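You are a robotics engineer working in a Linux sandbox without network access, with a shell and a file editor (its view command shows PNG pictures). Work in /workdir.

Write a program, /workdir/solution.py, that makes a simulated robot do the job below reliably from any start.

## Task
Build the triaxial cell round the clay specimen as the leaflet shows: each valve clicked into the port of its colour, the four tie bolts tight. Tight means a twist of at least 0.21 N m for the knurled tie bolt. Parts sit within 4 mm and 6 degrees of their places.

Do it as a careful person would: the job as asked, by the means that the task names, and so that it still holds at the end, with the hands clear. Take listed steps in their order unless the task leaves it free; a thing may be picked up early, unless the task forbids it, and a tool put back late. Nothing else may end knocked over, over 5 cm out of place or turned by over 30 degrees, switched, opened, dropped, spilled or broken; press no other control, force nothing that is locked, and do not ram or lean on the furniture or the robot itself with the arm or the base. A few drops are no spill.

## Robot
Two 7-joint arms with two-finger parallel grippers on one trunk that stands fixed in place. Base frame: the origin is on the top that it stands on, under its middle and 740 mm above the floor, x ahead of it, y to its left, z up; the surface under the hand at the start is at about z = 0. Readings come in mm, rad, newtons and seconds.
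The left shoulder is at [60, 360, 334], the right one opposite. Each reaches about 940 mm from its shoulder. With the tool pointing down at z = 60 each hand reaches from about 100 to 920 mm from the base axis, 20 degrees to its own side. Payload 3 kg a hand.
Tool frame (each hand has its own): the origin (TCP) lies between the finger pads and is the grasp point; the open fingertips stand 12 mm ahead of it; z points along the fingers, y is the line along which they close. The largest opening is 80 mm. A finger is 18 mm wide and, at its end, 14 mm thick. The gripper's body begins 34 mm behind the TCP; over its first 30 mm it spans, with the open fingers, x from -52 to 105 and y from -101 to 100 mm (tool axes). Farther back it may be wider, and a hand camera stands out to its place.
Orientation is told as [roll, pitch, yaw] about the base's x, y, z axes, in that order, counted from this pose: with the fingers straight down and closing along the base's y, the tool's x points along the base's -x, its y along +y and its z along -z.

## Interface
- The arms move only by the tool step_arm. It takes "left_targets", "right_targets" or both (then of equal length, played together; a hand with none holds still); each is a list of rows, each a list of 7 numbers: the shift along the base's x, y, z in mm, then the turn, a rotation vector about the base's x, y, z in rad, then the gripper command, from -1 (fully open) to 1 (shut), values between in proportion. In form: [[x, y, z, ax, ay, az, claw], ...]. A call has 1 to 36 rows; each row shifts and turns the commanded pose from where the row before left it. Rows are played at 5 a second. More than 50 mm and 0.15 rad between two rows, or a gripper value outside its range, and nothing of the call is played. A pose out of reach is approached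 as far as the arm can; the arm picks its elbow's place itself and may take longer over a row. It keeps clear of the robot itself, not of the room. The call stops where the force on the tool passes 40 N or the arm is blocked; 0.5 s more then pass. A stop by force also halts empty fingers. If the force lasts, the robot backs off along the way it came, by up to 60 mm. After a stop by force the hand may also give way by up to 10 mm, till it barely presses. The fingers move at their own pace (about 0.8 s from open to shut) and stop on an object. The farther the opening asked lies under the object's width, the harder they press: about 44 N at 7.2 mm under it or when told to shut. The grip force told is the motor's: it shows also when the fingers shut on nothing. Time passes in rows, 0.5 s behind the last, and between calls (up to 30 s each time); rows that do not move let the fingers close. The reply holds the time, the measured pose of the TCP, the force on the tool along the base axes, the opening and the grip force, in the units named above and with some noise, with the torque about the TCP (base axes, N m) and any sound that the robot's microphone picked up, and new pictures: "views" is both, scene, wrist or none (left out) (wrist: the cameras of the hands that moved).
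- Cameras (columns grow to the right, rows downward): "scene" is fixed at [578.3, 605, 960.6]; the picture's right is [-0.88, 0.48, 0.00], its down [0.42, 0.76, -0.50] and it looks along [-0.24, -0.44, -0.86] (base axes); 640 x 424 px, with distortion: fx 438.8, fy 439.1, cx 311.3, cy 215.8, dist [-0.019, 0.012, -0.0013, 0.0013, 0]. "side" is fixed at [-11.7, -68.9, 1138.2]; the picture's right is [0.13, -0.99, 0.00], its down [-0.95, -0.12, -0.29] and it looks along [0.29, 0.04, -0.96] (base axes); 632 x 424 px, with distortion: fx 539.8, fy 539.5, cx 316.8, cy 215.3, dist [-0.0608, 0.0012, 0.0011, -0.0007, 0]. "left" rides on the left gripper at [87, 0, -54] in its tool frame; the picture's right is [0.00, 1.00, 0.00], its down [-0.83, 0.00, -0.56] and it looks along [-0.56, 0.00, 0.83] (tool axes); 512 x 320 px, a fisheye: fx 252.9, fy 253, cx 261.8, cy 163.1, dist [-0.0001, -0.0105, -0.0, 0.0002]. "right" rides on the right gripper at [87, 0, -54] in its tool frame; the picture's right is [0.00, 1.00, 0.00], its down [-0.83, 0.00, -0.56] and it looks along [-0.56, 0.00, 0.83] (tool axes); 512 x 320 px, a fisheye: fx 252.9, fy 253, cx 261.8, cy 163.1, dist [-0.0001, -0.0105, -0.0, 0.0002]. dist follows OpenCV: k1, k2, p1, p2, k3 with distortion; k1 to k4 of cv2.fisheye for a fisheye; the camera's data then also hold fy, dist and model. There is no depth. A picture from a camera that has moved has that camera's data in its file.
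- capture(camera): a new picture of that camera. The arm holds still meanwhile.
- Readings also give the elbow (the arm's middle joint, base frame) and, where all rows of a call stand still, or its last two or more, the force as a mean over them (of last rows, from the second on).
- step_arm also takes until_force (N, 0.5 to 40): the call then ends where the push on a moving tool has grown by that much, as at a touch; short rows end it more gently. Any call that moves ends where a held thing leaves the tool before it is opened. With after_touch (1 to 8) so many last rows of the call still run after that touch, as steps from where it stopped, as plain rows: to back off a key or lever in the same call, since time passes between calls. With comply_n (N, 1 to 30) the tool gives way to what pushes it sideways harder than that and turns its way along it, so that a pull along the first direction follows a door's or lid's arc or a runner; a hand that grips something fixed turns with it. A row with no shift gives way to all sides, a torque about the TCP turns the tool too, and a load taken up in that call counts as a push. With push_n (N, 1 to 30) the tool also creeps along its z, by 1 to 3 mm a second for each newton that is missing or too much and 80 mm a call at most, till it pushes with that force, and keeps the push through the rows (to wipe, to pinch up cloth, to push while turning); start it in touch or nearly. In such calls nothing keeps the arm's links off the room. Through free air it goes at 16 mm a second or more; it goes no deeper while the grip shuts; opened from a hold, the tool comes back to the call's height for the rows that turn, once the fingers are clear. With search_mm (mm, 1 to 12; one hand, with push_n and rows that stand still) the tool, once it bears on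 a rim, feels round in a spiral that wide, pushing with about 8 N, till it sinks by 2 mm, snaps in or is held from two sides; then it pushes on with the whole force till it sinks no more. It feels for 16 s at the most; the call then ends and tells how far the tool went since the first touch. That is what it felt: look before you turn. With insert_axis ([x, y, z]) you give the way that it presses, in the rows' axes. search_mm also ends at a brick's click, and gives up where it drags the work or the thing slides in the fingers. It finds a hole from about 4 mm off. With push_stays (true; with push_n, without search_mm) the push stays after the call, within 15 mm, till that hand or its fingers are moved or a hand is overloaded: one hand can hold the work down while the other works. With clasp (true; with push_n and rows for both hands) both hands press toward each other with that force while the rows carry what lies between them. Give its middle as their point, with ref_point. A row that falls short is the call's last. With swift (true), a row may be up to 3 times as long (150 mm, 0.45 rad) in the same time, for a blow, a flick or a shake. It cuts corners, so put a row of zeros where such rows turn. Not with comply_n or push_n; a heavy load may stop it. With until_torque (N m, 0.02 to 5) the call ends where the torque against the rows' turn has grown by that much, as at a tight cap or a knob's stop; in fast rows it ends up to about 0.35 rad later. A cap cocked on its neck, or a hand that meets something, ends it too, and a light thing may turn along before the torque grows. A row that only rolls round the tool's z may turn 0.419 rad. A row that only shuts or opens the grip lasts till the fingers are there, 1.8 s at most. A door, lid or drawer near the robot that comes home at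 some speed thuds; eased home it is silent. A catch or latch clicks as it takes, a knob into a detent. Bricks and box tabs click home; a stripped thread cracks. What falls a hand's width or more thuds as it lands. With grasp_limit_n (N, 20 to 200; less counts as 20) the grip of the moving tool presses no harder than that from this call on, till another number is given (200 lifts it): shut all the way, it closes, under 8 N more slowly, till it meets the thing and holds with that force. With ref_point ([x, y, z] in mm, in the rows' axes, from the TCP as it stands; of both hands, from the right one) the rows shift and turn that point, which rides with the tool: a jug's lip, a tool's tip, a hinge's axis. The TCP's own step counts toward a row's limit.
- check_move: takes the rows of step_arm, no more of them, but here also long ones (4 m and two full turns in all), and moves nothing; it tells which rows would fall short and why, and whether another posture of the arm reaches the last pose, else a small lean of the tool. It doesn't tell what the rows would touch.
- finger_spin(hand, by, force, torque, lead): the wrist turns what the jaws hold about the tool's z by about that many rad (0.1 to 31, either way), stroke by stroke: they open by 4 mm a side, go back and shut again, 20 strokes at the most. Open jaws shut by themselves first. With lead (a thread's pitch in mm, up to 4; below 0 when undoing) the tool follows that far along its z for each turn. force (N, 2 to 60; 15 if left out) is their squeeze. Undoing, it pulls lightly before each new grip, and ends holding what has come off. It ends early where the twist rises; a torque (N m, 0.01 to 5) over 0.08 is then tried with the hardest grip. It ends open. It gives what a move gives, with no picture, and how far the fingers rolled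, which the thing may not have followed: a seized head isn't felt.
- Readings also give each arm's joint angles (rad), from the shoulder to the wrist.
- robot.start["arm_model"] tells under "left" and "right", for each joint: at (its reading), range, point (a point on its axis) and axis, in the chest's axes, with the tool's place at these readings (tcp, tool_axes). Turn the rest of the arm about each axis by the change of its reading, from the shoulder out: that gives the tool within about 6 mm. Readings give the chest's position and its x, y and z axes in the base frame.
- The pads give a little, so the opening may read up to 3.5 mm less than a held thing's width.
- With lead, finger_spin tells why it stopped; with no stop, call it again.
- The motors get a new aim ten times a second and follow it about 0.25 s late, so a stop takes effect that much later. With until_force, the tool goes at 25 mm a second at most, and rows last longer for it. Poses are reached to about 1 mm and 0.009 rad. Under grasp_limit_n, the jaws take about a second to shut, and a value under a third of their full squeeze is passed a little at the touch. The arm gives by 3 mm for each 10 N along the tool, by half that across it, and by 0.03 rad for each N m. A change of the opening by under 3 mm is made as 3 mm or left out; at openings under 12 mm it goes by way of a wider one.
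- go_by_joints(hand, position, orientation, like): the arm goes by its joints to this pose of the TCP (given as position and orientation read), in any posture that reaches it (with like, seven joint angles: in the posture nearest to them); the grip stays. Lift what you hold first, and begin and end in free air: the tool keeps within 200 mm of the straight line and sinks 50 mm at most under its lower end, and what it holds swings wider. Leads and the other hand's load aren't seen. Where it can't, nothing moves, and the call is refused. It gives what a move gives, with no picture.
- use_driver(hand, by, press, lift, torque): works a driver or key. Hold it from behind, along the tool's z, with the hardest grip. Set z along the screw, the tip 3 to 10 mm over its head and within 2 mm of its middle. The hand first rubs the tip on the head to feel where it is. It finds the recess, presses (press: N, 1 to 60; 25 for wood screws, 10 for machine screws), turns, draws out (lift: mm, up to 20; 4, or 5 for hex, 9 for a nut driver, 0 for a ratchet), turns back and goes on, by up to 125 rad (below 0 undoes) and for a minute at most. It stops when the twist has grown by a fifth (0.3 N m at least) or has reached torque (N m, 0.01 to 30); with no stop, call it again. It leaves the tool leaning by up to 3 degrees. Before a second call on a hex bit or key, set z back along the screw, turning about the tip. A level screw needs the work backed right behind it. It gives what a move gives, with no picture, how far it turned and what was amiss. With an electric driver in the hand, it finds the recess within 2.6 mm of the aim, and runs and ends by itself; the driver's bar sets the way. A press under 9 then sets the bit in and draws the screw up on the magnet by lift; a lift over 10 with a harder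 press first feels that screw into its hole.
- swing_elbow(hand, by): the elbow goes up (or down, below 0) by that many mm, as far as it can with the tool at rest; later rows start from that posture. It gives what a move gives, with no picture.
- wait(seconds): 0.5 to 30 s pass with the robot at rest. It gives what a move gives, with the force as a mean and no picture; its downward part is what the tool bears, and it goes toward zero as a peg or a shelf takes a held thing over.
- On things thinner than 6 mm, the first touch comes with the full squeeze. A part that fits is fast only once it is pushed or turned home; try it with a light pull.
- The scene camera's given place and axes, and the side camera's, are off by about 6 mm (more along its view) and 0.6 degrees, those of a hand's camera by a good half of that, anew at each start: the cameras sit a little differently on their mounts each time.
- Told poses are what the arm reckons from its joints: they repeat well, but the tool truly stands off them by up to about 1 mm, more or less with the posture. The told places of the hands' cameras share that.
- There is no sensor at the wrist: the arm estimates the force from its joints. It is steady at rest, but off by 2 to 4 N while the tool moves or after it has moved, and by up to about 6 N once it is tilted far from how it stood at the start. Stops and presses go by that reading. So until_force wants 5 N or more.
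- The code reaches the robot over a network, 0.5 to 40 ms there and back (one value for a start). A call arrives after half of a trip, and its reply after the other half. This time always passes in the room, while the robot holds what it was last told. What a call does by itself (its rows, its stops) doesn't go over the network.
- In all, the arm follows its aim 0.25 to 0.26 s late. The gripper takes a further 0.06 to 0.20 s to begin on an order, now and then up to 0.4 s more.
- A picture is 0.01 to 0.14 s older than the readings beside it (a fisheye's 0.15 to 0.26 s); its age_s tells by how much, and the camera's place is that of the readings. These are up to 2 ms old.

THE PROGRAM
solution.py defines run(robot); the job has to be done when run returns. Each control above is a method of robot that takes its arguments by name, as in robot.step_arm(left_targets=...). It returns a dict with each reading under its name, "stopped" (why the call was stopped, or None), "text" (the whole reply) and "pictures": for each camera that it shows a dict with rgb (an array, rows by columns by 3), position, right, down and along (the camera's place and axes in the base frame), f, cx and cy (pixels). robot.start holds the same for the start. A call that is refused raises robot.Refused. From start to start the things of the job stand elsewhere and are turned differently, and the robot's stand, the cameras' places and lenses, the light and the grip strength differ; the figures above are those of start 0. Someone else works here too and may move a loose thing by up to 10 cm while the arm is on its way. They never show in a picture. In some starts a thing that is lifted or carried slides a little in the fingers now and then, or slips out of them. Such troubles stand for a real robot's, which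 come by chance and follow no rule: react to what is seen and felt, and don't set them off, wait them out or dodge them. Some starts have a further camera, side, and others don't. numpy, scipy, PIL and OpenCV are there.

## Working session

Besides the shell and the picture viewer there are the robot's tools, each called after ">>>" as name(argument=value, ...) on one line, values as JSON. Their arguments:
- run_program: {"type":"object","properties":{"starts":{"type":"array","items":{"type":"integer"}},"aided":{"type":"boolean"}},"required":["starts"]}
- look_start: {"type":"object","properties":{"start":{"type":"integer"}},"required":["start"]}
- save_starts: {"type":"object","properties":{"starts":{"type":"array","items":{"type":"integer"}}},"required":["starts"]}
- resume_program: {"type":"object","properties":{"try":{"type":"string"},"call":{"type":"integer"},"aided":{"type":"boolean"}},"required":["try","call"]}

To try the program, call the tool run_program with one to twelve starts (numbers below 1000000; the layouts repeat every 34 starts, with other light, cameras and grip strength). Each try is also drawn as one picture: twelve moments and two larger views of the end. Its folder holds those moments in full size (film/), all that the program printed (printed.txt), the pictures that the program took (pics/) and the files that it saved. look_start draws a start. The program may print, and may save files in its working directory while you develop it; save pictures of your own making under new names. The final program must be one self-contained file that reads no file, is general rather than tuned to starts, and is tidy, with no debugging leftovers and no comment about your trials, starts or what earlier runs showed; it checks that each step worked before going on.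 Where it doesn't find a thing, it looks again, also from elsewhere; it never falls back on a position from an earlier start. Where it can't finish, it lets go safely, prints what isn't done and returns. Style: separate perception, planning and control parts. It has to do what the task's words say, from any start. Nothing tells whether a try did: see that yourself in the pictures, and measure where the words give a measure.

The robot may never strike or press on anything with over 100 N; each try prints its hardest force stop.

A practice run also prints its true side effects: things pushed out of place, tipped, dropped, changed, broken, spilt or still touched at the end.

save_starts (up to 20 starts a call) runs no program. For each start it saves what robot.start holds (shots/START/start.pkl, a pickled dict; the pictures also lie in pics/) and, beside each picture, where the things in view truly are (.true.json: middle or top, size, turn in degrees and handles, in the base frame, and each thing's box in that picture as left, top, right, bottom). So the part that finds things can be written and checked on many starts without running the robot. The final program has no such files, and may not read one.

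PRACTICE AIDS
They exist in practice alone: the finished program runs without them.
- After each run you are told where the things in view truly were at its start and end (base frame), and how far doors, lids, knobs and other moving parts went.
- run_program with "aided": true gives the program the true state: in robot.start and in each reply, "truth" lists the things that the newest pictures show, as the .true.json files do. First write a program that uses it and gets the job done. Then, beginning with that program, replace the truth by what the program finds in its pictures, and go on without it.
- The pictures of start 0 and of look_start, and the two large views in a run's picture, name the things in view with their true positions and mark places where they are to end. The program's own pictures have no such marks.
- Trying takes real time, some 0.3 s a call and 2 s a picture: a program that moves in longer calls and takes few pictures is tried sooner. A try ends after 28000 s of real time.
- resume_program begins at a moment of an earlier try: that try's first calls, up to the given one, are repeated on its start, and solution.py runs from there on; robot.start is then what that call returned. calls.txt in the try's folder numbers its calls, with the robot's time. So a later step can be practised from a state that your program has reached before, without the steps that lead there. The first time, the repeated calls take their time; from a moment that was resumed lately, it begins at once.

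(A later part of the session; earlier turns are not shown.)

```bash
cd /workdir && cat src/g_moves.py
```

```text
# ============================================================================
# Planning: where a hand may go to look, to grasp and to put down
# ============================================================================

YAWS = np.radians(np.arange(-180, 180, 15))
FINE_YAWS = np.radians(np.arange(-180, 180, 10))
SURVEY_POINTS = [(470, 60), (130, 110), (250, 260), (480, 290), (480, 540), (230, 550)]
# Postures in which an arm points away from the table, with its broad shoulder turned either way.
PARKING = np.array([[-0.5, -0.48, -0.5, 2.24, -0.23, 1.33, 0.1], [-1.9, -0.16, 0.0, 2.05, 0.0, 1.25, 0.0]])
# How far a hand can tilt either way with its fingertips on the table.
LOW_TILTS = (-0.45, 0.8)


def standing(cost, pose):
    return Option(cost, [pose, pose], None)


def parking_posture(chain, now, point):
    """The posture that leaves the other hand most room above a point; of two that leave enough, the nearer."""
    links = chain.spheres(PARKING, np.zeros((0, 4)))[:, chain.link_of == 0]
    room = np.minimum(norm((links - point)[..., :2]).min(-1), 175)
    return PARKING[np.argmax(room - norm(PARKING - now))]


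def viewing_options(eye, point, distance, yaw, insist, slants=(0.0, 0.15, 0.3), screens=()):
    """Tool poses that aim the hand's camera at a point and past the screens, best of all at the first slant."""
    options = []
    for turned, slant, farther in itertools.product(YAWS[::2], slants, (0, 50, 120)):
        R = Pose.tool(point, yaw + turned, 0.6 - slant).R
        tool = Pose(point - R @ eye.mount([0, 0, distance + farther]), R)
        options.append(standing(3 * abs(slant - slants[0]) + insist * abs(turned) + farther / 200, tool))
    sights = np.array([option.way[0](eye.mount.p) for option in options]) - point
    hidden = sum((solid.first_hit(point, sights, 8.0) < 1 for solid in screens), np.zeros(len(options))) > 0
    return [option._replace(cost=option.cost + 8 * blind, note=OPEN_HAND) for option, blind in zip(options, hidden)]


def hovering_options(point, height, yaw):
    """Upright tool poses straight above a point, near that height and yaw."""
    return [standing(4 * abs(turned) + higher / 30, Pose.tool(vec(point[:2], height + higher), yaw + turned))
            for turned in (0, 0.3, -0.3, 0.6, -0.6) for higher in (0, 30, 60, 100, 150)]


# height and offset place the TCP on the part; width is what the jaws then read.
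# A grip serves to "fit" the part, to "pass" it to the other hand, or only to "shift" it on the table.
Grip = namedtuple("Grip", "height offset opening force width release lean use", defaults=[0.0, "fit"])
GRIPS = {
    "valve": Grip(45, 0, 32, 200, 19, 28, 0.0),
    "ring": Grip(13, 43, 22, 30, 6.8, 16, 0.15),
    "stone": Grip(13, 0, 52, 30, 36.5, 46, 0.0),
    "specimen": Grip(62, 0, 52, 20, 37.8, 48, 0.75),
    "cap": Grip(16, 0, 52, 30, 37.2, 48, 0.3),
    "chamber": Grip(134, 43, 22, 200, 7, 16, 0.3),
    "plate": Grip(35, 0, 48, 200, 32, 44, 0.3),
    "bolt": Grip(184, 0, 42, 200, 27.5, 38, 0.3),
    "piston": Grip(106, 0, 28, 200, 12, 22, 0.3),
    "anvil": Grip(16, 0, 40, 30, 25.6, 36, 0.45),
}
# A long part that lies or stands on its head is held low, so that the other hand can take its top.
LOW_GRIPS = {
    "valve": Grip(19, 0, 28, 200, 15, 28, use="pass"),
    "specimen": Grip(32, 0, 52, 20, 37.8, 48, use="pass"),
    "bolt": Grip(125, 0, 22, 200, 7.5, 20, use="pass"),
    "piston": Grip(58, 0, 26, 200, 11.5, 24, use="pass"),
}
OPEN_HAND = Grip(0, 0, 80, 0, None, 80)
# How far from its low grip a lying rod may also be taken.
ROD_SHIFTS = {"bolt": (0, 25, -25, -50, -75), "piston": (0, 18, -18, -33)}
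# The shifts, tilts and leans with which a long part that lies in a tight corner may be taken.
AWKWARD_GRASPS = {
    "bolt": ((0, 30, -30, -60, -85), (0, 0.35, -0.35, 0.7), (0, 0.1, -0.1, 0.22, -0.22)),
    "piston": ((0, 25, -25, 42, -42), (0, 0.35, -0.35, 0.7), (0, 0.07, -0.07, 0.12, -0.12)),
    "specimen": ((6, 30, -18), (0, 0.35, -0.35, -0.6, 0.7, 0.95), (0, 0.18, -0.18, 0.35, -0.35)),
}
HOVER = 60.0
FINGERTIP = 12.0


def from_above(cost, tool, lift=HOVER, note=None):
    return Option(cost, [tool, tool.shifted(lift * EZ)], note)


def tip_depth(tool, opening=0.0):
    """How far below the TCP the fingertips' lowest corner is."""
    return np.abs(tool.R[2]) @ vec(9, opening / 2 + 14, FINGERTIP)


def off_the_table(tool, level=0.0, opening=0.0):
    """The pose drawn back along the fingers until their tips clear the table, or another level."""
    return tool.shifted(max(level + tip_depth(tool, opening) + 1.5 - tool.p[2], 0) * tool.axis / tool.axis[2])


def level_of(name, pose):
    """The height of a part's lowest point."""
    solids = solids_of({name: pose})
    return min(s.pose.p[2] - np.abs(s.pose.R[2]) @ s.half - s.rounding * norm(s.pose.R[2, :2]) for s in solids)


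def grasps(name, pose):
    """The ways to grasp a part, whether it stands, lies or stands on its head."""
    kind, upness = kind_of(name), pose.axis[2]
    if upness > 0.8:
        in_cell = kind == "bolt" and pose.p[2] > DECK / 2
        return upright_grasps(pose, GRIPS[kind], 190 if in_cell else HOVER + 15)
    if kind in STUBBY:
        return tipping_grasps(kind, pose)
    if kind not in LOW_GRIPS:
        return []
    if upness < -0.8:
        return upright_grasps(pose, LOW_GRIPS[kind]._replace(height=LOW_GRIPS[kind].height - 4))
    return lying_grasps(kind, pose, bearing(pose.axis), LOW_GRIPS[kind])


def lying_grasps(kind, pose, yaw, low_grip, shifts=None, tilts=(0, 0.15, -0.15, 0.3, -0.3), leans=(0,)):
    """Grasps across a lying part, with the hand tilted along it and leaning round it."""
    slope = 0.15 * np.trunc(pose.axis[2] / dot(pose.axis, heading(yaw)) / 0.2)
    level, options = level_of(kind, pose), []
    shifts = shifts or ROD_SHIFTS.get(kind, (0,))
    for shift, askew, tilt, lean in itertools.product(shifts, (0, 0.2, -0.2), tilts, leans):
        grip = low_grip._replace(height=low_grip.height + shift)
        R = turn(lean * pose.axis) @ Pose.tool(pose.p, yaw + askew, tilt - slope).R
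        point = pose(grip.height * EZ)
        tool = off_the_table(Pose(point + 5 * turn(lean * pose.axis) @ EZ, R), level, grip.opening)
        if not lean or dot(point - tool.p, tool.axis) < FINGERTIP - 1.5:
            cost = abs(shift) / 20 + 5 * abs(askew) + 10 * abs(tilt) + 8 * abs(lean)
            options.append(from_above(cost, tool, note=grip))
    return options


def righting_tilt(held):
    """The tilt in which a hand on the table holds its load most nearly upright."""
    return np.clip(np.arctan2(held.axis[0], -held.axis[2]), *LOW_TILTS)


def tipping_grasps(kind, pose):
    """Grasps of a short part, best of all those from which it can be turned farthest towards upright."""
    grip = GRIPS[kind]._replace(height=TURNED[kind][0][2] / 2, use="shift")
    level = level_of(kind, pose)
    yaws = YAWS if pose.axis[2] < -0.8 else bearing(pose.axis) + vec(0, np.pi)
    options = []
    for yaw, tilt in itertools.product(yaws, np.linspace(*LOW_TILTS, 8)):
        tool = off_the_table(backed_off(Pose.tool(middle_of(kind, pose), yaw, tilt), 4), level)
        gain = abs(righting_tilt(tool.inverse() * pose) - tilt)
        options.append(from_above(8 * (np.ptp(LOW_TILTS) - gain), tool, note=grip))
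    return options


def upright_grasps(pose, grip, lift=HOVER + 15):
    tilts = [tilt for tilt in np.arange(-5, 6) * 0.15 if abs(tilt) < grip.lean + 0.01]
    lean = turn_onto(EZ, pose.axis * np.sign(pose.axis[2]))
    options = []
    for yaw, tilt, offset in itertools.product(YAWS, tilts, sorted({grip.offset, -grip.offset})):
        R = lean @ Pose.tool(pose.p, yaw, tilt).R
        tool = off_the_table(Pose(pose(grip.height * EZ) + offset * R[:, 1], R))
        options.append(from_above(8 * abs(tilt), tool, lift, grip))
    return options


def footprint(name, pose):
    """Points round a turned part as it is seen from above."""
    sections = TURNED[kind_of(name)]
    if abs(pose.axis[2]) > 0.8:
        return pose.p + circle(max(sections)[0], 0, 48)
    rim = [np.linspace([0, -r, z], [0, r, z], 21) for r, *ends in sections for z in ends]
    rim += [np.linspace([0, s * r, a], [0, s * r, b], 21) for r, a, b in sections for s in (1, -1)]
    return np.vstack(rim) @ [np.zeros(3), np.cross(EZ, pose.axis), pose.axis] + pose.p


def pinches(name, pose):
    """Any grasps of a part that will do for taking it out of a tight corner."""
    kind, options = kind_of(name), grasps(name, pose)
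    if kind == "valve" and abs(pose.axis[2]) < 0.8:
        options += lying_pinches(name, pose)
    elif kind in LOW_GRIPS and abs(pose.axis[2]) < 0.8:
        width = LOW_GRIPS[kind].width
        grip = LOW_GRIPS[kind]._replace(opening=width + 8, release=width + 10, use="shift")
        for way in (1, -1):
            options += lying_grasps(kind, pose, bearing(way * pose.axis), grip, *AWKWARD_GRASPS[kind])
    elif kind in ("stone", "specimen", *STUBBY) and pose.axis[2] > 0.8:
        touched = pose((TURNED[kind][0][2] - (12 if kind == "specimen" else 3.5)) * EZ)
        for yaw, tilt in itertools.product(YAWS, (-0.3, -0.45, -0.6, -0.75, 0.7, 0.85, 1.0)):
            tool = off_the_table(backed_off(Pose.tool(touched, yaw, tilt), 6))
            options.append(from_above(6 * abs(tilt), tool, HOVER, GRIPS[kind]._replace(use="shift")))
    return options


def lying_pinches(name, pose):
    """Grasps from side to side or from end to end, wherever the pads find faces that lie opposite each other."""
    rim, centre, level = footprint(name, pose), middle_of(name, pose), level_of(name, pose)
    options = []
    for askew in FINE_YAWS:
        yaw = bearing(pose.axis) + askew
        ahead, aside = heading(yaw), heading(yaw + np.pi / 2)
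        x, y = (rim - centre) @ ahead, (rim - centre) @ aside
        for middle in np.arange(x.min() + 2, x.max(), 2.0):
            pad, swept = np.abs(x - middle) < 8, np.abs(x - middle) < 11
            low, high = y[swept].min(), y[swept].max()
            first, second = x[pad & (y < y[pad].min() + 0.6)], x[pad & (y > y[pad].max() - 0.6)]
            skew = max(first.min() - second.max(), second.min() - first.max(), 0) / np.ptp(y[pad])
            if (skew < 0.35 and np.ptp(y[pad]) > 40) or (abs(wrap(askew, np.pi)) < 0.55 and np.ptp(y[pad]) > 14):
                point = centre + middle * ahead + (low + high) / 2 * aside
                opening = 6 * np.ceil((high - low + 5) / 6)
                grip = Grip(dot(point - pose.p, pose.axis), 0, opening, 30, None, opening + 3, use="shift")
                cost = 5 * abs(wrap(askew, np.pi / 2)) + abs(middle - 2.5 * np.cos(askew)) / 8
                for tilt in (0, 0.3, -0.3, -0.47, 0.7, 0.85):
                    tool = off_the_table(Pose.tool(point, yaw, tilt), level)
                    options.append(from_above(cost + 6 * abs(tilt), tool, HOVER, grip))
    return options


def tightness(room, spots, radius):
    """How hard it would be to grasp a low part of that radius at each of some spots on the table."""
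    tilts = (0.0, *LOW_TILTS)
    carried = np.vstack([room.chain.hand, finger_spheres(2 * radius + 12)])
    R = np.array([Pose.tool(EZ, yaw, tilt).R for yaw in YAWS[::2] for tilt in tilts])
    cost = np.minimum(crowding(ease(room.tool_gaps(spots[:, None] + 16 * EZ, R, carried), carried[:, 3])), 20)
    return np.sort(cost + 6 * np.abs(np.tile(tilts, len(R) // 3)))[:, :6].mean(1)


def finger_placings(name, pose, opening):
    """Tool poses in which a face of one finger stands beside a low part.

    Each comes with its cost, the way that it faces and the point where it is to touch.
    """
    centre = middle_of(name, pose) * [1, 1, 0]
    rim = footprint(name, pose) - centre
    heights = (7, 13 if kind_of(name) == "valve" else 19) if name != "piston" else (4,)
    for facing, side, tilt in itertools.product(range(len(FINE_YAWS)), (1, -1), np.arange(-4, 7) * 0.14):
        way, along = heading(FINE_YAWS[facing] + vec(0, np.pi / 2))
        x, y = rim @ along, rim @ way
        for height in heights:
            tool = off_the_table(backed_off(Pose.tool(centre + height * EZ, bearing(side * along), tilt), 8))
            tool = tool.shifted(along * dot(centre - tool(vec(0, 0, 8)), along))
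            for off, face in itertools.product(np.ptp(x) * vec(0, 0.25, -0.25), (opening / 2, -opening / 2 - 14)):
                touch = off * along + y[np.abs(x - off) < 13].min() * way
                cost = 10 * abs(off) / np.ptp(x) + 3 * abs(tilt) + height / 12
                yield cost, facing, touch, tool.shifted(touch + (face - 3) * way)


def shoves(room, name, pose, count=1200):
    """Ways to push a low part along the table with one finger of the open hand, to where there is more room."""
    kind = kind_of(name)
    if not (kind in STUBBY or kind in LOW_GRIPS and abs(pose.axis[2]) < 0.8) or level_of(name, pose) > 5:
        return []
    grip, distances = OPEN_HAND, vec(30, 50, 75)
    carried = np.vstack([room.chain.hand, finger_spheres(grip.opening)])
    shifts = (heading(FINE_YAWS)[:, None] * distances[:, None]).reshape(-1, 3)
    middle, length = middle_of(name, pose), TURNED[kind][-1][2]
    ends, solids = middle * [1, 1, 0] + shifts, room.solids + room.own
    gaps = room.gaps(ends + 12 * EZ, 14, solids)
    if length > 60:
        gaps = np.minimum(gaps, room.gaps(pose(grid(0, 0, (0, length))) + shifts[:, None], 0, solids).min(1))
    free = np.minimum.accumulate(gaps.reshape(-1, 3), 1).ravel() > 0
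    outcome = np.where(free, tightness(room, ends, 12) + norm(shifts) / 60, np.inf)
    asides = np.cross(EZ, unit(shifts))
    breadths = np.ptp(footprint(name, pose) @ asides.T, axis=0)
    placings = list(finger_placings(name, pose, grip.opening))
    p, R = map(np.array, zip(*((tool.p, tool.R) for *_, tool in placings)))
    crowded = crowding(ease(room.tool_gaps(p, R, carried), carried[:, 3]))
    options = []
    for k in np.argsort(crowded + [cost for cost, *_ in placings])[:min(count, np.isfinite(crowded).sum())]:
        cost, facing, touch, start = placings[k]
        skews = angle_between(shifts, heading(FINE_YAWS[facing]))
        tried = np.flatnonzero((skews < 0.4) & (np.abs(asides @ touch) < 0.33 * breadths))
        costs = cost + outcome[tried] + 3 * skews[tried]
        costs[ease(room.tool_gaps(start.p + shifts[tried], start.R, carried), carried[:, 3]) < 3] = np.inf
        if np.isfinite(costs).any():
            end = start.shifted(shifts[tried[costs.argmin()]])
            options.append(Option(costs.min(), [end.shifted(HOVER * EZ), end, start, start.shifted(HOVER * EZ)], grip))
    return options


def pokes(room, name, pose, rod, held):
    """Ways to push a short part along the table with the end of a held rod, which leans across the way of the push."""
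    middle, spheres, options = middle_of(name, pose) * [1, 1, 0], load_spheres(rod, held), []
    rim, radius = footprint(name, pose) - middle, TURNED[kind_of(rod)][0][0]
    for yaw, distance in itertools.product(FINE_YAWS, (45, 75)):
        way, aside = heading(yaw + vec(0, np.pi / 2))
        path = middle + np.linspace(20, distance, 4)[:, None] * way
        if room.gaps(path + 12 * EZ, 14, room.solids + room.own).min() < 3:
            continue
        skew = abs(wrap(yaw - bearing(pose.axis), np.pi / 2)) * (abs(pose.axis[2]) < 0.8)
        cost = tightness(room, path[-1:], 12)[0] + distance / 60 + 4 * skew
        tip = middle + 11 * EZ + way * ((rim[np.abs(rim @ aside) < radius + 3] @ way).min() - radius - 4)
        for side, tilt in itertools.product((1, -1), (-0.7, -0.5, -0.3, 0.0, 0.3, 0.5, 0.7)):
            R = Pose.tool(middle, yaw + side * np.pi / 2, tilt).R
            start = Pose(tip - R @ held(3 * EZ), R)
            end = start.shifted((distance + 4) * way)
            if room.tool_gaps(np.linspace(start.p, end.p, 6), R, spheres).min() > 3:
                poses = [end.shifted(HOVER * EZ), end, start, start.shifted(HOVER * EZ)]
                options.append(Option(cost + 2 * abs(tilt), poses, GRIPS[kind_of(rod)]))
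    return options


def raisings(name, pose):
    """Ways to pinch the wall of a lying tube at a mouth, best its upper one, and to stand it up on its far edge."""
    (radius, _, length), middle = TURNED[name][0], middle_of(name, pose)
    grip = GRIPS[name]._replace(height=length - 4, use="shift")
    options = []
    for end, side, tilt, swivel in itertools.product((1, -1), (1, -1), (1.2, 1.1), (0, 0.4, -0.4, 0.8, -0.8)):
        outward = heading(bearing(end * pose.axis))
        hinge, swing = np.cross(outward, EZ), []
        lying = Pose.tool((grip.height - length / 2) * outward + side * grip.offset * hinge, bearing(outward), tilt)
        for angle in np.linspace(np.pi / 2, 0, 7):
            rise = (length / 2 + 1.5) * np.sin(angle) + radius * (np.cos(angle) - 1)
            swing.append(Pose(middle + rise * EZ, turn(swivel * angle * EZ) @ turn(angle * hinge)) * lying)
        way = [swing[0].shifted(HOVER * EZ), *swing, backed_off(swing[-1])]
        options.append(Option(5 * (1.2 - tilt) + 6 * abs(swivel) + 20 * (end < 0), way, grip))
    return options


def open_spots(room, near, count=10):
    """Points on the table with room round them for a part and a hand, the most open and nearest first."""
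    spots = grid(np.arange(120, 501, 20), np.arange(-440, 441, 20), 0)
    gaps = room.tool_gaps(spots, np.eye(3), np.array([[0, 0, 10, 10], [0, 0, 70, 45], [0, 0, 150, 80.0]]))
    cost = np.maximum(vec(50, 25, 40) - gaps, 0).sum(-1) / 8 + norm((spots - near)[:, :2]) / 120
    for _ in range(count):
        spot = spots[cost.argmin()]
        cost[norm(spots - spot) < 70] = np.inf
        yield spot


def laying_options(room, spot, name, held):
    """Ways to put a held part down on a spot of the table: upright, if it can stand and the hand can turn it so."""
    stands = kind_of(name) not in LOW_GRIPS or kind_of(name) == "specimen" and held.axis[2] < -0.7
    load, options = load_spheres(name, held), []
    for yaw in YAWS:
        tool = Pose.tool(spot, yaw, righting_tilt(held) if stands else 0.6 * (held.axis[2] < -0.9))
        lift = max(0.5 - level_of(name, tool * held), tip_depth(tool) + 1.5)
        tool = tool.shifted(vec((spot - solids_of({name: tool * held})[0].pose.p)[:2], lift))
        clear = room.tool_gaps(tool.p, tool.R, load).min()
        if clear > 8:
            options.append(from_above(max(35 - clear, 0) / 5, tool))
    return options


def closed_on(tool, pose, grip):
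    """Where a part lies in the tool frame once the jaws have shut on it and squared it."""
    held = tool.inverse() * pose
    point = held(grip.height * EZ)
    endwise = abs(held.axis[1]) > 0.7
    squared = turn_onto(held.axis, EY * np.sign(held.axis[1]) if endwise else unit(held.axis * [1, 0, 1]))
    point[1] = np.sign(point[1]) * grip.offset
    return Pose(point - squared @ held.axis * grip.height, squared @ held.R)


def aligned(tool, held, point, axis=EZ, square_to=None):
    """The pose near that tool pose which sets a held part on a point and along an axis.

    With square_to, its sides also come parallel to that yaw.
    """
    R = turn_onto(tool.R @ held.axis, axis) @ tool.R
    if square_to is not None:
        R = turn(EZ * wrap(square_to - bearing(R @ held.R[:, 0]), np.pi / 2)) @ R
    return Pose(point - R @ held.p, R)


def screwed(tool, angle):
    """The poses that an upright tool goes through as it turns clockwise by an angle, the last one first."""
    return [tool.nudged(vec(0, 0, 0, 0, 0, -share * angle)) for share in ((1, 2 / 3, 1 / 3, 0) if angle else (0,))]


def setting_options(held, point, lift, square_to=None, twist=0.0):
    """Ways to set a held part on a point from above, and to turn it there by twist."""
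    yaws = YAWS if square_to is None else YAWS[::6]
    tools = [aligned(Pose.tool(point, yaw), held, point, EZ, square_to) for yaw in yaws]
    return [Option(0, screwed(tool, twist) + [tool.shifted(lift * EZ)], None) for tool in tools]


def backed_off(tool, by=HOVER):
    return tool.shifted(-by * tool.axis)


def offering_options(held, height, side):
    """Ways for a hand on that side to hold a part out, top first, to the other hand."""
    options = []
    best_slope = np.clip(0.8 - 0.5 * np.arctan2(held.axis[2], -held.axis[0]), 0, 0.9)
    places = grid((330, 250, 410), (0, -80, 80), (300, 380, 460))
    for (x, y, z), yaw, slope in itertools.product(places, (0, 0.5, -0.5), (0, -0.3)):
        tool = Pose.tool([x, y, z], yaw - side * np.pi / 2, -best_slope - slope)
        axis = tool.R @ -EX
        tool = aligned(tool, held, tool.p - height * axis, axis)
        cost = abs(x - 330) / 150 + abs(y) / 150 + (z - 300) / 60 + abs(yaw) + abs(slope)
        options.append(Option(cost, [tool, backed_off(tool)], None))
    return options


def taking_options(giver, part, grip):
    """Grasps, from its top, of a part that another tool holds low."""
    closing = unit(giver.R[:, 1] - part.axis * dot(giver.R[:, 1], part.axis))
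    options = []
    for y, tilt in itertools.product((closing, -closing), (0, 0.2, -0.2, 0.4, -0.4)):
        tool = Pose(part(grip.height * EZ), turn(tilt * y) @ np.array([np.cross(y, -part.axis), y, -part.axis]).T)
        options.append(Option(3 - 3 * dot(tool.R[:, 0], giver.axis) + 15 * abs(tilt), [tool, backed_off(tool)], grip))
    return options


def axes_at(tool, held):
    """Directions across the jaws, along their closing and up the load, as rows."""
    up = tool.R @ held.axis
    return np.array([np.cross(tool.R[:, 1], up), tool.R[:, 1], up])


def swung(pose, pivot, point, by):
    """The pose turned about a pivot, so that a point which rides with it is shifted by that much."""
    R = turn_onto(point - pivot, point + by - pivot)
    return Pose(pivot + R @ (pose.p - pivot), R @ pose.R)


def likeliest_spot(misses, spread, catch=1.0):
    """Where to try next for a hole that lies within spread (x, y) of nought and was missed at those spots."""
    spots = grid(*np.outer(spread, np.linspace(-4, 4, 33)), 0)[:, :2]
    belief = np.exp(-norm(spots / spread) ** 1.5)
    for miss in misses:
        belief *= 0.03 + ramp(norm(spots - miss), 0.6 * catch, 1.4 * catch)
    return spots[(ramp(cdist(spots, spots), 1.4 * catch, 0.6 * catch) @ belief).argmax()]


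Stroke = namedtuple("Stroke", "angle opening")


def winding_options(head, angles):
    """Ways to come down on a bolt's head and to turn it by strokes."""
    options = []
    for yaw, angle in itertools.product(YAWS[::2], angles):
        way = screwed(Pose.tool(head, yaw), angle) + [Pose.tool(head + 45 * EZ, yaw)]
        options.append(Option(1.5 * (max(angles) - angle), way, Stroke(angle, GRIPS["bolt"].release)))
    return options
```

```bash
cd /workdir && cat src/d2_looks.py src/c_parts.py; cat dev/t_held.py dev/off2.py
```

```text
# ============================================================================
# Perception: what the parts look like
# ============================================================================

def outline(x, y, z):
    corners = [vec(x[i], y[j], z) for i, j in ((0, 0), (1, 0), (1, 1), (0, 1))]
    return list(zip(corners, corners[1:] + corners[:1]))


def box_edges(solid):
    (x, y, z) = np.array([solid.pose.p - solid.half, solid.pose.p + solid.half]).T
    return outline(x, y, z[0]) + outline(x, y, z[1])


def grid(x, y, z):
    return np.array(list(itertools.product(*map(np.atleast_1d, (x, y, z)))), float)


def trace(rims, lines, spacing):
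    """Points along level circles (radius, centre) and straight lines, with their directions."""
    points, tangents = [np.zeros((0, 3))], [np.zeros((0, 3))]
    for radius, centre in rims:
        spokes = circle(1, 0, int(np.clip(2 * np.pi * radius / spacing, 10, 120)))
        points.append(radius * spokes + (centre if np.ndim(centre) else centre * EZ))
        tangents.append(np.cross(EZ, spokes))
    for a, b in lines:
        a, b = vec(a), vec(b)
        count = int(np.clip(norm(b - a) / spacing, 3, 50))
        points.append(np.linspace(a, b, count + 2)[1:-1])
        tangents.append(np.tile(unit(b - a), (count, 1)))
    return np.vstack(points), np.vstack(tangents)


# A way for a part to lie, turned by up to swing either way, and the clues that give it away.
# A clue is (paint, points) that have that paint, ("not " + paint, points), or
# ("edge", points, directions).  The search goes through them in their order.
# A rest with a handicap is easily mistaken, and has to fit that much better.
Rest = namedtuple("Rest", "pose swing clues handicap", defaults=[0.0])


class Look:
    """A part's edges, for measuring its pose, and its rests, the usual one first, for searching.

    Leanings are rests with one end propped up on something else.  The hallmark is a clue that
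    has to hold in a close look.
    """

    def __init__(self, rests, rims=(), walls=(), lines=(), least=0.55, leanings=(), hallmark=None):
        self.rests, self.rims, self.walls, self.lines = rests, list(rims), walls, list(lines)
        self.least, self.leanings, self.hallmark = least, leanings, hallmark

    def edges(self, eye, spacing):
        """Edge points and directions as seen from a point in the part's frame."""
        lines = list(self.lines)
        for radius, bottom, top in self.walls:
            if norm(eye[:2]) > 1.5 * radius:
                for side in (1, -1):
                    foot = radius * heading(bearing(eye) + side * np.arccos(radius / norm(eye[:2])))
                    lines.append((foot + bottom * EZ, foot + top * EZ))
        return trace(self.rims, lines, spacing)


def edge_clue(rims=(), lines=(), spacing=8):
    return ("edge", *trace(rims, lines, spacing))


def upright(clues, height=0.0, swing=0.0):
    return Rest(Pose(height * EZ), swing, clues)


def on_its_side(kind, clues=(), slope=0.0, handicap=0.0):
    sections = TURNED[kind]
    radius, _, top = sections[-1]
    sides = [(vec(0, s * r, a), vec(0, s * r, b)) for r, a, b in sections for s in (1, -1)]
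    edges = edge_clue(lines=sides + [(vec(0, -radius, top), vec(0, radius, top))], spacing=max(top / 12, 4))
    height = max(r * np.cos(slope) - z * np.sin(slope) for r, *ends in sections for z in ends)
    pose = Pose([-top / 2 * np.cos(slope), 0, height], turn(EY * (np.pi / 2 - slope)))
    return Rest(pose, np.pi, [*clues, edges], handicap)


def on_its_head(kind, clues=()):
    radius, bottom, top = TURNED[kind][-1]
    return Rest(Pose(top * EZ, turn(EY * np.pi)), 0.0, [*clues, edge_clue([(radius, bottom)], spacing=4)])


def painted(paint, radius, bottom, top):
    """Clues to a section of a round part that lies on its side."""
    along = np.linspace(bottom, top, 5)[[2, 1, 3]]
    return [(paint, grid(0, (0, -0.6 * radius, 0.6 * radius), along)),
            ("not " + paint, np.vstack([grid(0, (-radius - 7, radius + 7), along[1:]), grid(0, (-6, 6), top + 7)]))]


def arches(radius, heights):
    """A clue to the upper halves of the rims of a round part that lies on its side."""
    name, points, tangents = edge_clue([(radius, height) for height in heights], spacing=5)
    return name, points[points[:, 0] < 1], tangents[points[:, 0] < 1]


def valve_look(colour):
    head, beside = painted(colour, *TURNED["valve"][-1])
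    body = ("yellow", grid(0, (-4, 4), (16, 22, 28)))
    lying = on_its_side("valve", [head, body, (beside[0], np.vstack([beside[1], grid(0, 0, (2, 6))]))], np.radians(5))
    upended = on_its_head("valve", [(colour, circle(8.5, 36, 8)), ("yellow", circle(6, 13, 6)),
                                    (beside[0], circle(22, 40, 8))])
    leanings = [on_its_side("valve", lying.clues[:-1], slope, 0.05) for slope in (-0.35, -0.7, 0.55)]
    return Look([lying, upended], [(8, 47), (9.8, 45), (9.8, 32), (8, 11.8), (2.5, 0)],
                [(4, 3, 12), (8, 12, 32), (9.8, 32, 45)], leanings=leanings)


def block_look(kind, holes, patches):
    edges = box_edges(SHAPES[kind][0])
    clues = [("wood", patches), edge_clue(lines=edges[4:], spacing=15)]
    return Look([upright(clues, swing=np.pi / 2)], holes, lines=edges)


def leaflet_look():
    sides = [LEAFLET_FACE([a, b]) for a, b in outline((0, 297), (-210, 210), 0)]
    margin = LEAFLET_FACE(np.vstack([grid(8, (0, -100, 100), 0), grid((12, 90), (-203, 203), 0)]))
    beside = np.vstack([grid(-14, (0, -100, 100, -200, 200), 0), LEAFLET_FACE(grid((12, 60), (-230, 230), 0))])
    clues = [("paper", margin), ("not paper", beside), edge_clue(lines=sides[3:], spacing=25),
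             edge_clue(lines=sides[::2], spacing=20)]
    return Look([upright(clues, swing=0.6)], lines=sides, least=0.45)


def base_look():
    deck = box_edges(SHAPES["base"][0])
    discs = [(13.7, p + 0.6 * EZ) for p in PORTS]
    holes = [(4.1, p + DECK * EZ) for p in BOLT_HOLES]
    clues = [(colour, p + circle(10, 0, 6)) for colour, p in zip(COLOURS, PORTS)]
    clues += [edge_clue(discs + holes), edge_clue(lines=deck[4:], spacing=15)]
    return Look([upright(clues, swing=np.pi)], discs + holes + [(4.2, p + 0.5 * EZ) for p in PORTS], lines=deck)


def plate_look():
    face = box_edges(SHAPES["plate"][0])[4:]
    holes = [(4.6, p + PLATE_FACE * EZ) for p in BOLT_HOLES]
    clues = [("blue", circle(38, PLATE_FACE, 8)), ("not blue", circle(8, 40, 4)),
             edge_clue(lines=face, spacing=12), edge_clue(holes + [(16, 46)])]
    bush = [(16, 46), (7.1, 46), (16, PLATE_FACE)]
    return Look([upright(clues, swing=np.pi)], holes + bush, [(16, PLATE_FACE, 46)], face)


def make_looks():
    ring = [("red", circle(43, 3, 16)), ("not red", circle(31, 3, 8)), edge_clue([(46.5, 3), (39.5, 3)])]
    stone = [("cream", circle(12, 6, 6)), ("not cream", circle(28, 6, 8)), edge_clue([(19, 6.4)], spacing=5)]
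    specimen = [("brown", circle(12, 70, 6)), ("brown", circle(12, 8, 6)), edge_clue([(19, 76)], spacing=5)]
    cap = [edge_clue([(19, 21)], spacing=6), edge_clue([(8.85, 21)], spacing=4), ("grey", circle(13, 21, 6))]
    fallen_cap = [arches(19, (21, 0)), ("grey", circle(10, 10.5, 6))]
    chamber = [edge_clue([(46, z)], spacing=12) for z in (115.7, 25, 140)]
    bands = [("cream", grid(-44, (0, -14, 14), (30, 110))), ("grey", grid(-44, (-14, 14), (12, 48, 92, 128))),
             edge_clue(lines=[(vec(-44.5, -18, z), vec(-44.5, 18, z)) for z in (25, 35.5, 105.7, 115.7)])]
    bolt, knob = [("yellow", circle(8, 185, 6)), edge_clue([(14, 191)], spacing=4)], painted("yellow", 13, 174, 191)
    streaks = [edge_clue(lines=[(vec(0, y, 0), vec(0, y, 115)) for y in ys], spacing=s)
               for ys, s in (((0,), 12), ((-3, 3), 5))]
    steel = ("steel", grid(0, (-3, 3), (10, 34, 57, 81, 105)))
    piston = [*streaks, steel, ("not edgy", grid(0, (-3, 0, 3), (-7, -11, 122, 126)))]
    anvil = [("dark", circle(7, 16, 6)), ("not dark", circle(28, 11, 8))]
    return {
        "base": base_look(),
        "plate": plate_look(),
        "leaflet": leaflet_look(),
        "tray": block_look("tray", [], grid((0, -10, 115, -115), (40, -40), 8)),
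        "valve stand": block_look("valve stand", [(4.8, p) for p in grid((-57, -19, 19, 57), 0, 22)],
                                  grid((0, -78, 78), (13, -13), 22)),
        "bolt rack": block_look("bolt rack", [], grid((0, -115, 115, 60, -60), (20, -20), 50)),
        **{f"valve {colour}": valve_look(colour) for colour in COLOURS},
        "ring": Look([upright(ring, 17), upright(ring)], [(46.5, 4.7), (39.9, 4.7)]),
        "stone": Look([upright(stone, 17), upright(stone)], [(19, 6.4), (19, 0)]),
        "specimen": Look([upright(specimen), on_its_side("specimen", painted("brown", 19, 0, 76))],
                         [(19, 76), (19, 0)], [(19, 0, 76)]),
        "cap": Look([upright(cap), on_its_head("cap", cap[2:]), on_its_side("cap", fallen_cap)],
                    [(19, 21), (8.85, 21), (19, 0)], [(19, 0, 21)], hallmark=("steel", fallen_cap[1][1])),
        "chamber": Look([upright(chamber), on_its_side("chamber", bands, handicap=0.18)],
                        [(46, z) for z in (0, 25, 35.5, 105.7, 115.7, 140)], [(46, 0, 140)], least=0.4),
        "bolt": Look([upright(bolt, 6), on_its_side("bolt", knob, 0.06)],
                     [(13.55, 191), (13.55, 177), (7.9, 168)], [(13.55, 177, 191), (3.9, 0, 167)],
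                     leanings=[on_its_side("bolt", knob, slope, 0.04)
                               for slope in (-0.1, -0.26, -0.42, -0.6, 0.2, 0.35)],
                     hallmark=("yellow", circle(4, 184, 6))),
        "piston": Look([upright([edge_clue([(5.5, 114.5)], spacing=2)], 6), on_its_side("piston", piston)],
                       [(4.5, 115), (6, 113.5)], [(6, 3, 113)],
                       leanings=[on_its_side("piston", piston, slope, 0.06) for slope in (0.25, 0.5, 0.75)],
                       hallmark=steel),
        "anvil": Look([upright(anvil + [edge_clue([(12.5, 20)], spacing=4)]), on_its_head("anvil", anvil),
                       on_its_side("anvil", painted("dark", 13, 0, 22))],
                      [(13, 0), (13, 19.5), (10.5, 22)], [(13, 0, 19.5)], hallmark=("steel", anvil[0][1])),
    }


LOOKS = make_looks()


def look_of(name):
    return LOOKS.get(name) or LOOKS.get(kind_of(name))


# ============================================================================
# The parts.  Each has its origin in the middle of its underside and z upward.
# ============================================================================

COLOURS = ("red", "blue", "green", "yellow")
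VALVES = [f"valve {colour}" for colour in COLOURS]
BOLTS = [f"bolt {number}" for number in (1, 2, 3, 4)]
DECK = 22.0
SPIGOT_TOP = 33.0
PEDESTAL_TOP = 44.0
PORTS = np.array([[x, -92.0, DECK] for x in (-57, -19, 19, 57)])
BOLT_HOLES = np.array([[x, y, 0.0] for x, y in ((-44, -44), (44, 44), (44, -44), (-44, 44))])
PLATE_FACE = 18.0
RACK_HOLES = np.array([[x, 0.0, 0.0] for x in (-100, -50, 0, 50, 100)])
RACK_FLOOR, RACK_TOP = 6.0, 50.0
LEAFLET_FACE = Pose(R=turn(-EY * 0.96))

# Round parts as (radius, bottom, top) sections.
TURNED = {
    "valve": [(4, 0, 12), (8, 12, 32), (10, 32, 47)],
    "ring": [(46.5, 0, 5)],
    "stone": [(19, 0, 6.4)],
    "specimen": [(19, 0, 76)],
    "cap": [(19, 0, 21)],
    "chamber": [(46, 0, 140)],
    "bolt": [(4, 0, 167), (14, 167, 191)],
    "piston": [(6, 0, 115)],
    "anvil": [(13, 0, 22)],
}
FACE_TO_FACE = ("stone", "specimen", "cap")
RODS = ("bolt", "piston")
REVERSIBLE = ("specimen", "chamber", "piston")
# The short ones, with the radius of the hole in one of their faces, and whether that is the upper face.
STUBBY = {"cap": (8.85, True), "anvil": (7.0, False)}
SHAPES = {kind: [Solid.cylinder(*s) for s in sections] for kind, sections in TURNED.items()}
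SHAPES.update({
    "base": [Solid.block((-75, 75), (-112, 64), (0, DECK)), Solid.cylinder(39, 0, SPIGOT_TOP),
             Solid.cylinder(19, 0, PEDESTAL_TOP)],
    "plate": [Solid.block((-57, 57), (-57, 57), (0, PLATE_FACE)), Solid.cylinder(16, 0, 46)],
    "tray": [Solid.block((-125, 125), (-50, 50), (0, 8))],
    "valve stand": [Solid.block((-90, 90), (-22, 22), (0, 22))],
    "bolt rack": [Solid.block((-125, 125), (-30, 30), (0, RACK_TOP))],
    "unseen": [Solid.block((150, 900), (-800, 800), (0, 270))],
    "leaflet": [Solid.block((0, 310), (-212, 212), (-250, 0)).at(LEAFLET_FACE)],
})


def kind_of(name):
    """'valve red' is a valve and 'stone 2' a stone."""
    return name if name in SHAPES else name.split()[0]


def middle_of(name, pose):
    return pose(TURNED[kind_of(name)][-1][2] / 2 * EZ)


def end_for_end(name, pose):
    return pose * Pose(TURNED[kind_of(name)][-1][2] * EZ, turn(EY * np.pi))


def opaque(name):
    """The solids of a part that hide what is behind them."""
    return [] if name in ("ring", "chamber") else SHAPES[kind_of(name)]


def solids_of(things, without=()):
    return [s.at(pose) for name, pose in things.items() if name not in without for s in SHAPES[kind_of(name)]]


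from off2 import *
import re,sys,collections
src=open('/workdir/tmp/src_060/d3_find.py').read(); old=src[src.index('def measure_held'):src.index('def calibrate')].replace('def measure_held','def old_held'); exec(old)
NAMES={'porous stone':'stone','clay specimen':'specimen','specimen top cap':'cap','seal ring':'ring','clear chamber':'chamber','top plate':'plate','loading piston':'piston','piston anvil':'anvil','knurled tie bolt':'bolt',**{f'{c} valve':'valve' for c in COLOURS}}
def terr(n,pose,T):
    k=kind_of(n); mid=vec(0,0,23) if n=='plate' else vec(0,0,TURNED[k][-1][2]/2)
    c=[(pose(mid)-t['centre'],t) for t in T if NAMES.get(t['name'])==k]
    if not c: return None
    e,t=min(c,key=lambda x:norm(x[0])); return norm(e),abs(np.degrees(angle_between(pose.axis,EZ))-t['tilt'])
res=collections.defaultdict(list)
for d in sorted(glob.glob('/workdir/runs/'+sys.argv[1])):
    try: r=Run(d.split('/')[-1])
    except Exception: continue
    for i,s in enumerate(r.S):
        if s['tag'] in('aim','hand_over') and s['cam'] in s['loads'] and s['truth']:
            n,p,R=s['loads'][s['cam']]; held=Pose(p,R)
            if kind_of(n) in('bolt','piston') and held.axis[2]<-0.9: continue
            v=r.view(i); a,b=old_held(v,n,held),measure_held(v,n,held); ea,eb=terr(n,v.tool*a.pose,s['truth']),terr(n,v.tool*b.pose,s['truth'])
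            if ea is None: continue
            res[kind_of(n)].append((*ea,*eb))
            if abs(ea[0]-eb[0])>1 or abs(ea[1]-eb[1])>2 or eb[0]>2.6 or 50>eb[1]>4: print(d[-12:],i,n,f'old {ea[0]:.1f} {ea[1]:.1f} q{a.quality:.2f} n{a.seen} new {eb[0]:.1f} {eb[1]:.1f} q{b.quality:.2f} n{b.seen} prior',np.round(terr(n,v.tool*held,s['truth']),1),flush=True)
for k,x in res.items(): print(k,len(x),np.mean(x,0).round(2),np.max(x,0).round(1))
from off import *
def P(t): return Pose(*t)
class Run:
    def __init__(s,pat):
        s.d=d=sorted(glob.glob('/workdir/runs/'+pat))[-1]
        s.S=pickle.load(open(d+'/shots.pkl','rb')); s.st=pickle.load(open(d+'/start.pkl','rb')); e=pickle.load(open(d+'/end.pkl','rb'))
        s.things={n:P(t) for n,t in e['things'].items()}
        s.chains={h:Chain(s.st,h) for h in('left','right')}; s.eyes={h:Eye() for h in s.chains}
        for x in s.S: s.eyes[x['cam']].note(s.tool(x),x['pic'])
        for h,y in s.eyes.items(): y.correction=P(e['eyes'][h][:2]); y.white=e['eyes'][h][2]; y.calibrated=True
        s.fixed=MAST+robot_solids(s.chains['left'])+robot_solids(s.chains['right'])
    def tool(s,x,h=None):
        z=x['state']; h=h or x['cam']; return Pose(z[h+'_position'],Rotation.from_euler('xyz',z[h+'_orientation']).as_matrix()@TOOL_DOWN)
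    def view(s,i):
        x=s.S[i]; h=x['cam']; z=x['state']; v=View(x['pic'],s.eyes[h],z[h+'_width'],arm_spheres(s.chains,z,h)).behind(s.fixed)
        v.truth=x['truth']; v.things={n:P(t) for n,t in x['things'].items() if n!='unseen'}; v.loads={h:(l[0],Pose(l[1],l[2])) for h,l in x['loads'].items()}; v.hand=h; v.i=i; return v
    def truth(s,idx):
        T={}
        for i in idx:
            for t in s.S[i]['truth'] or []: T[(t['name'],tuple(t['centre']))]=t
        return list(T.values())
```

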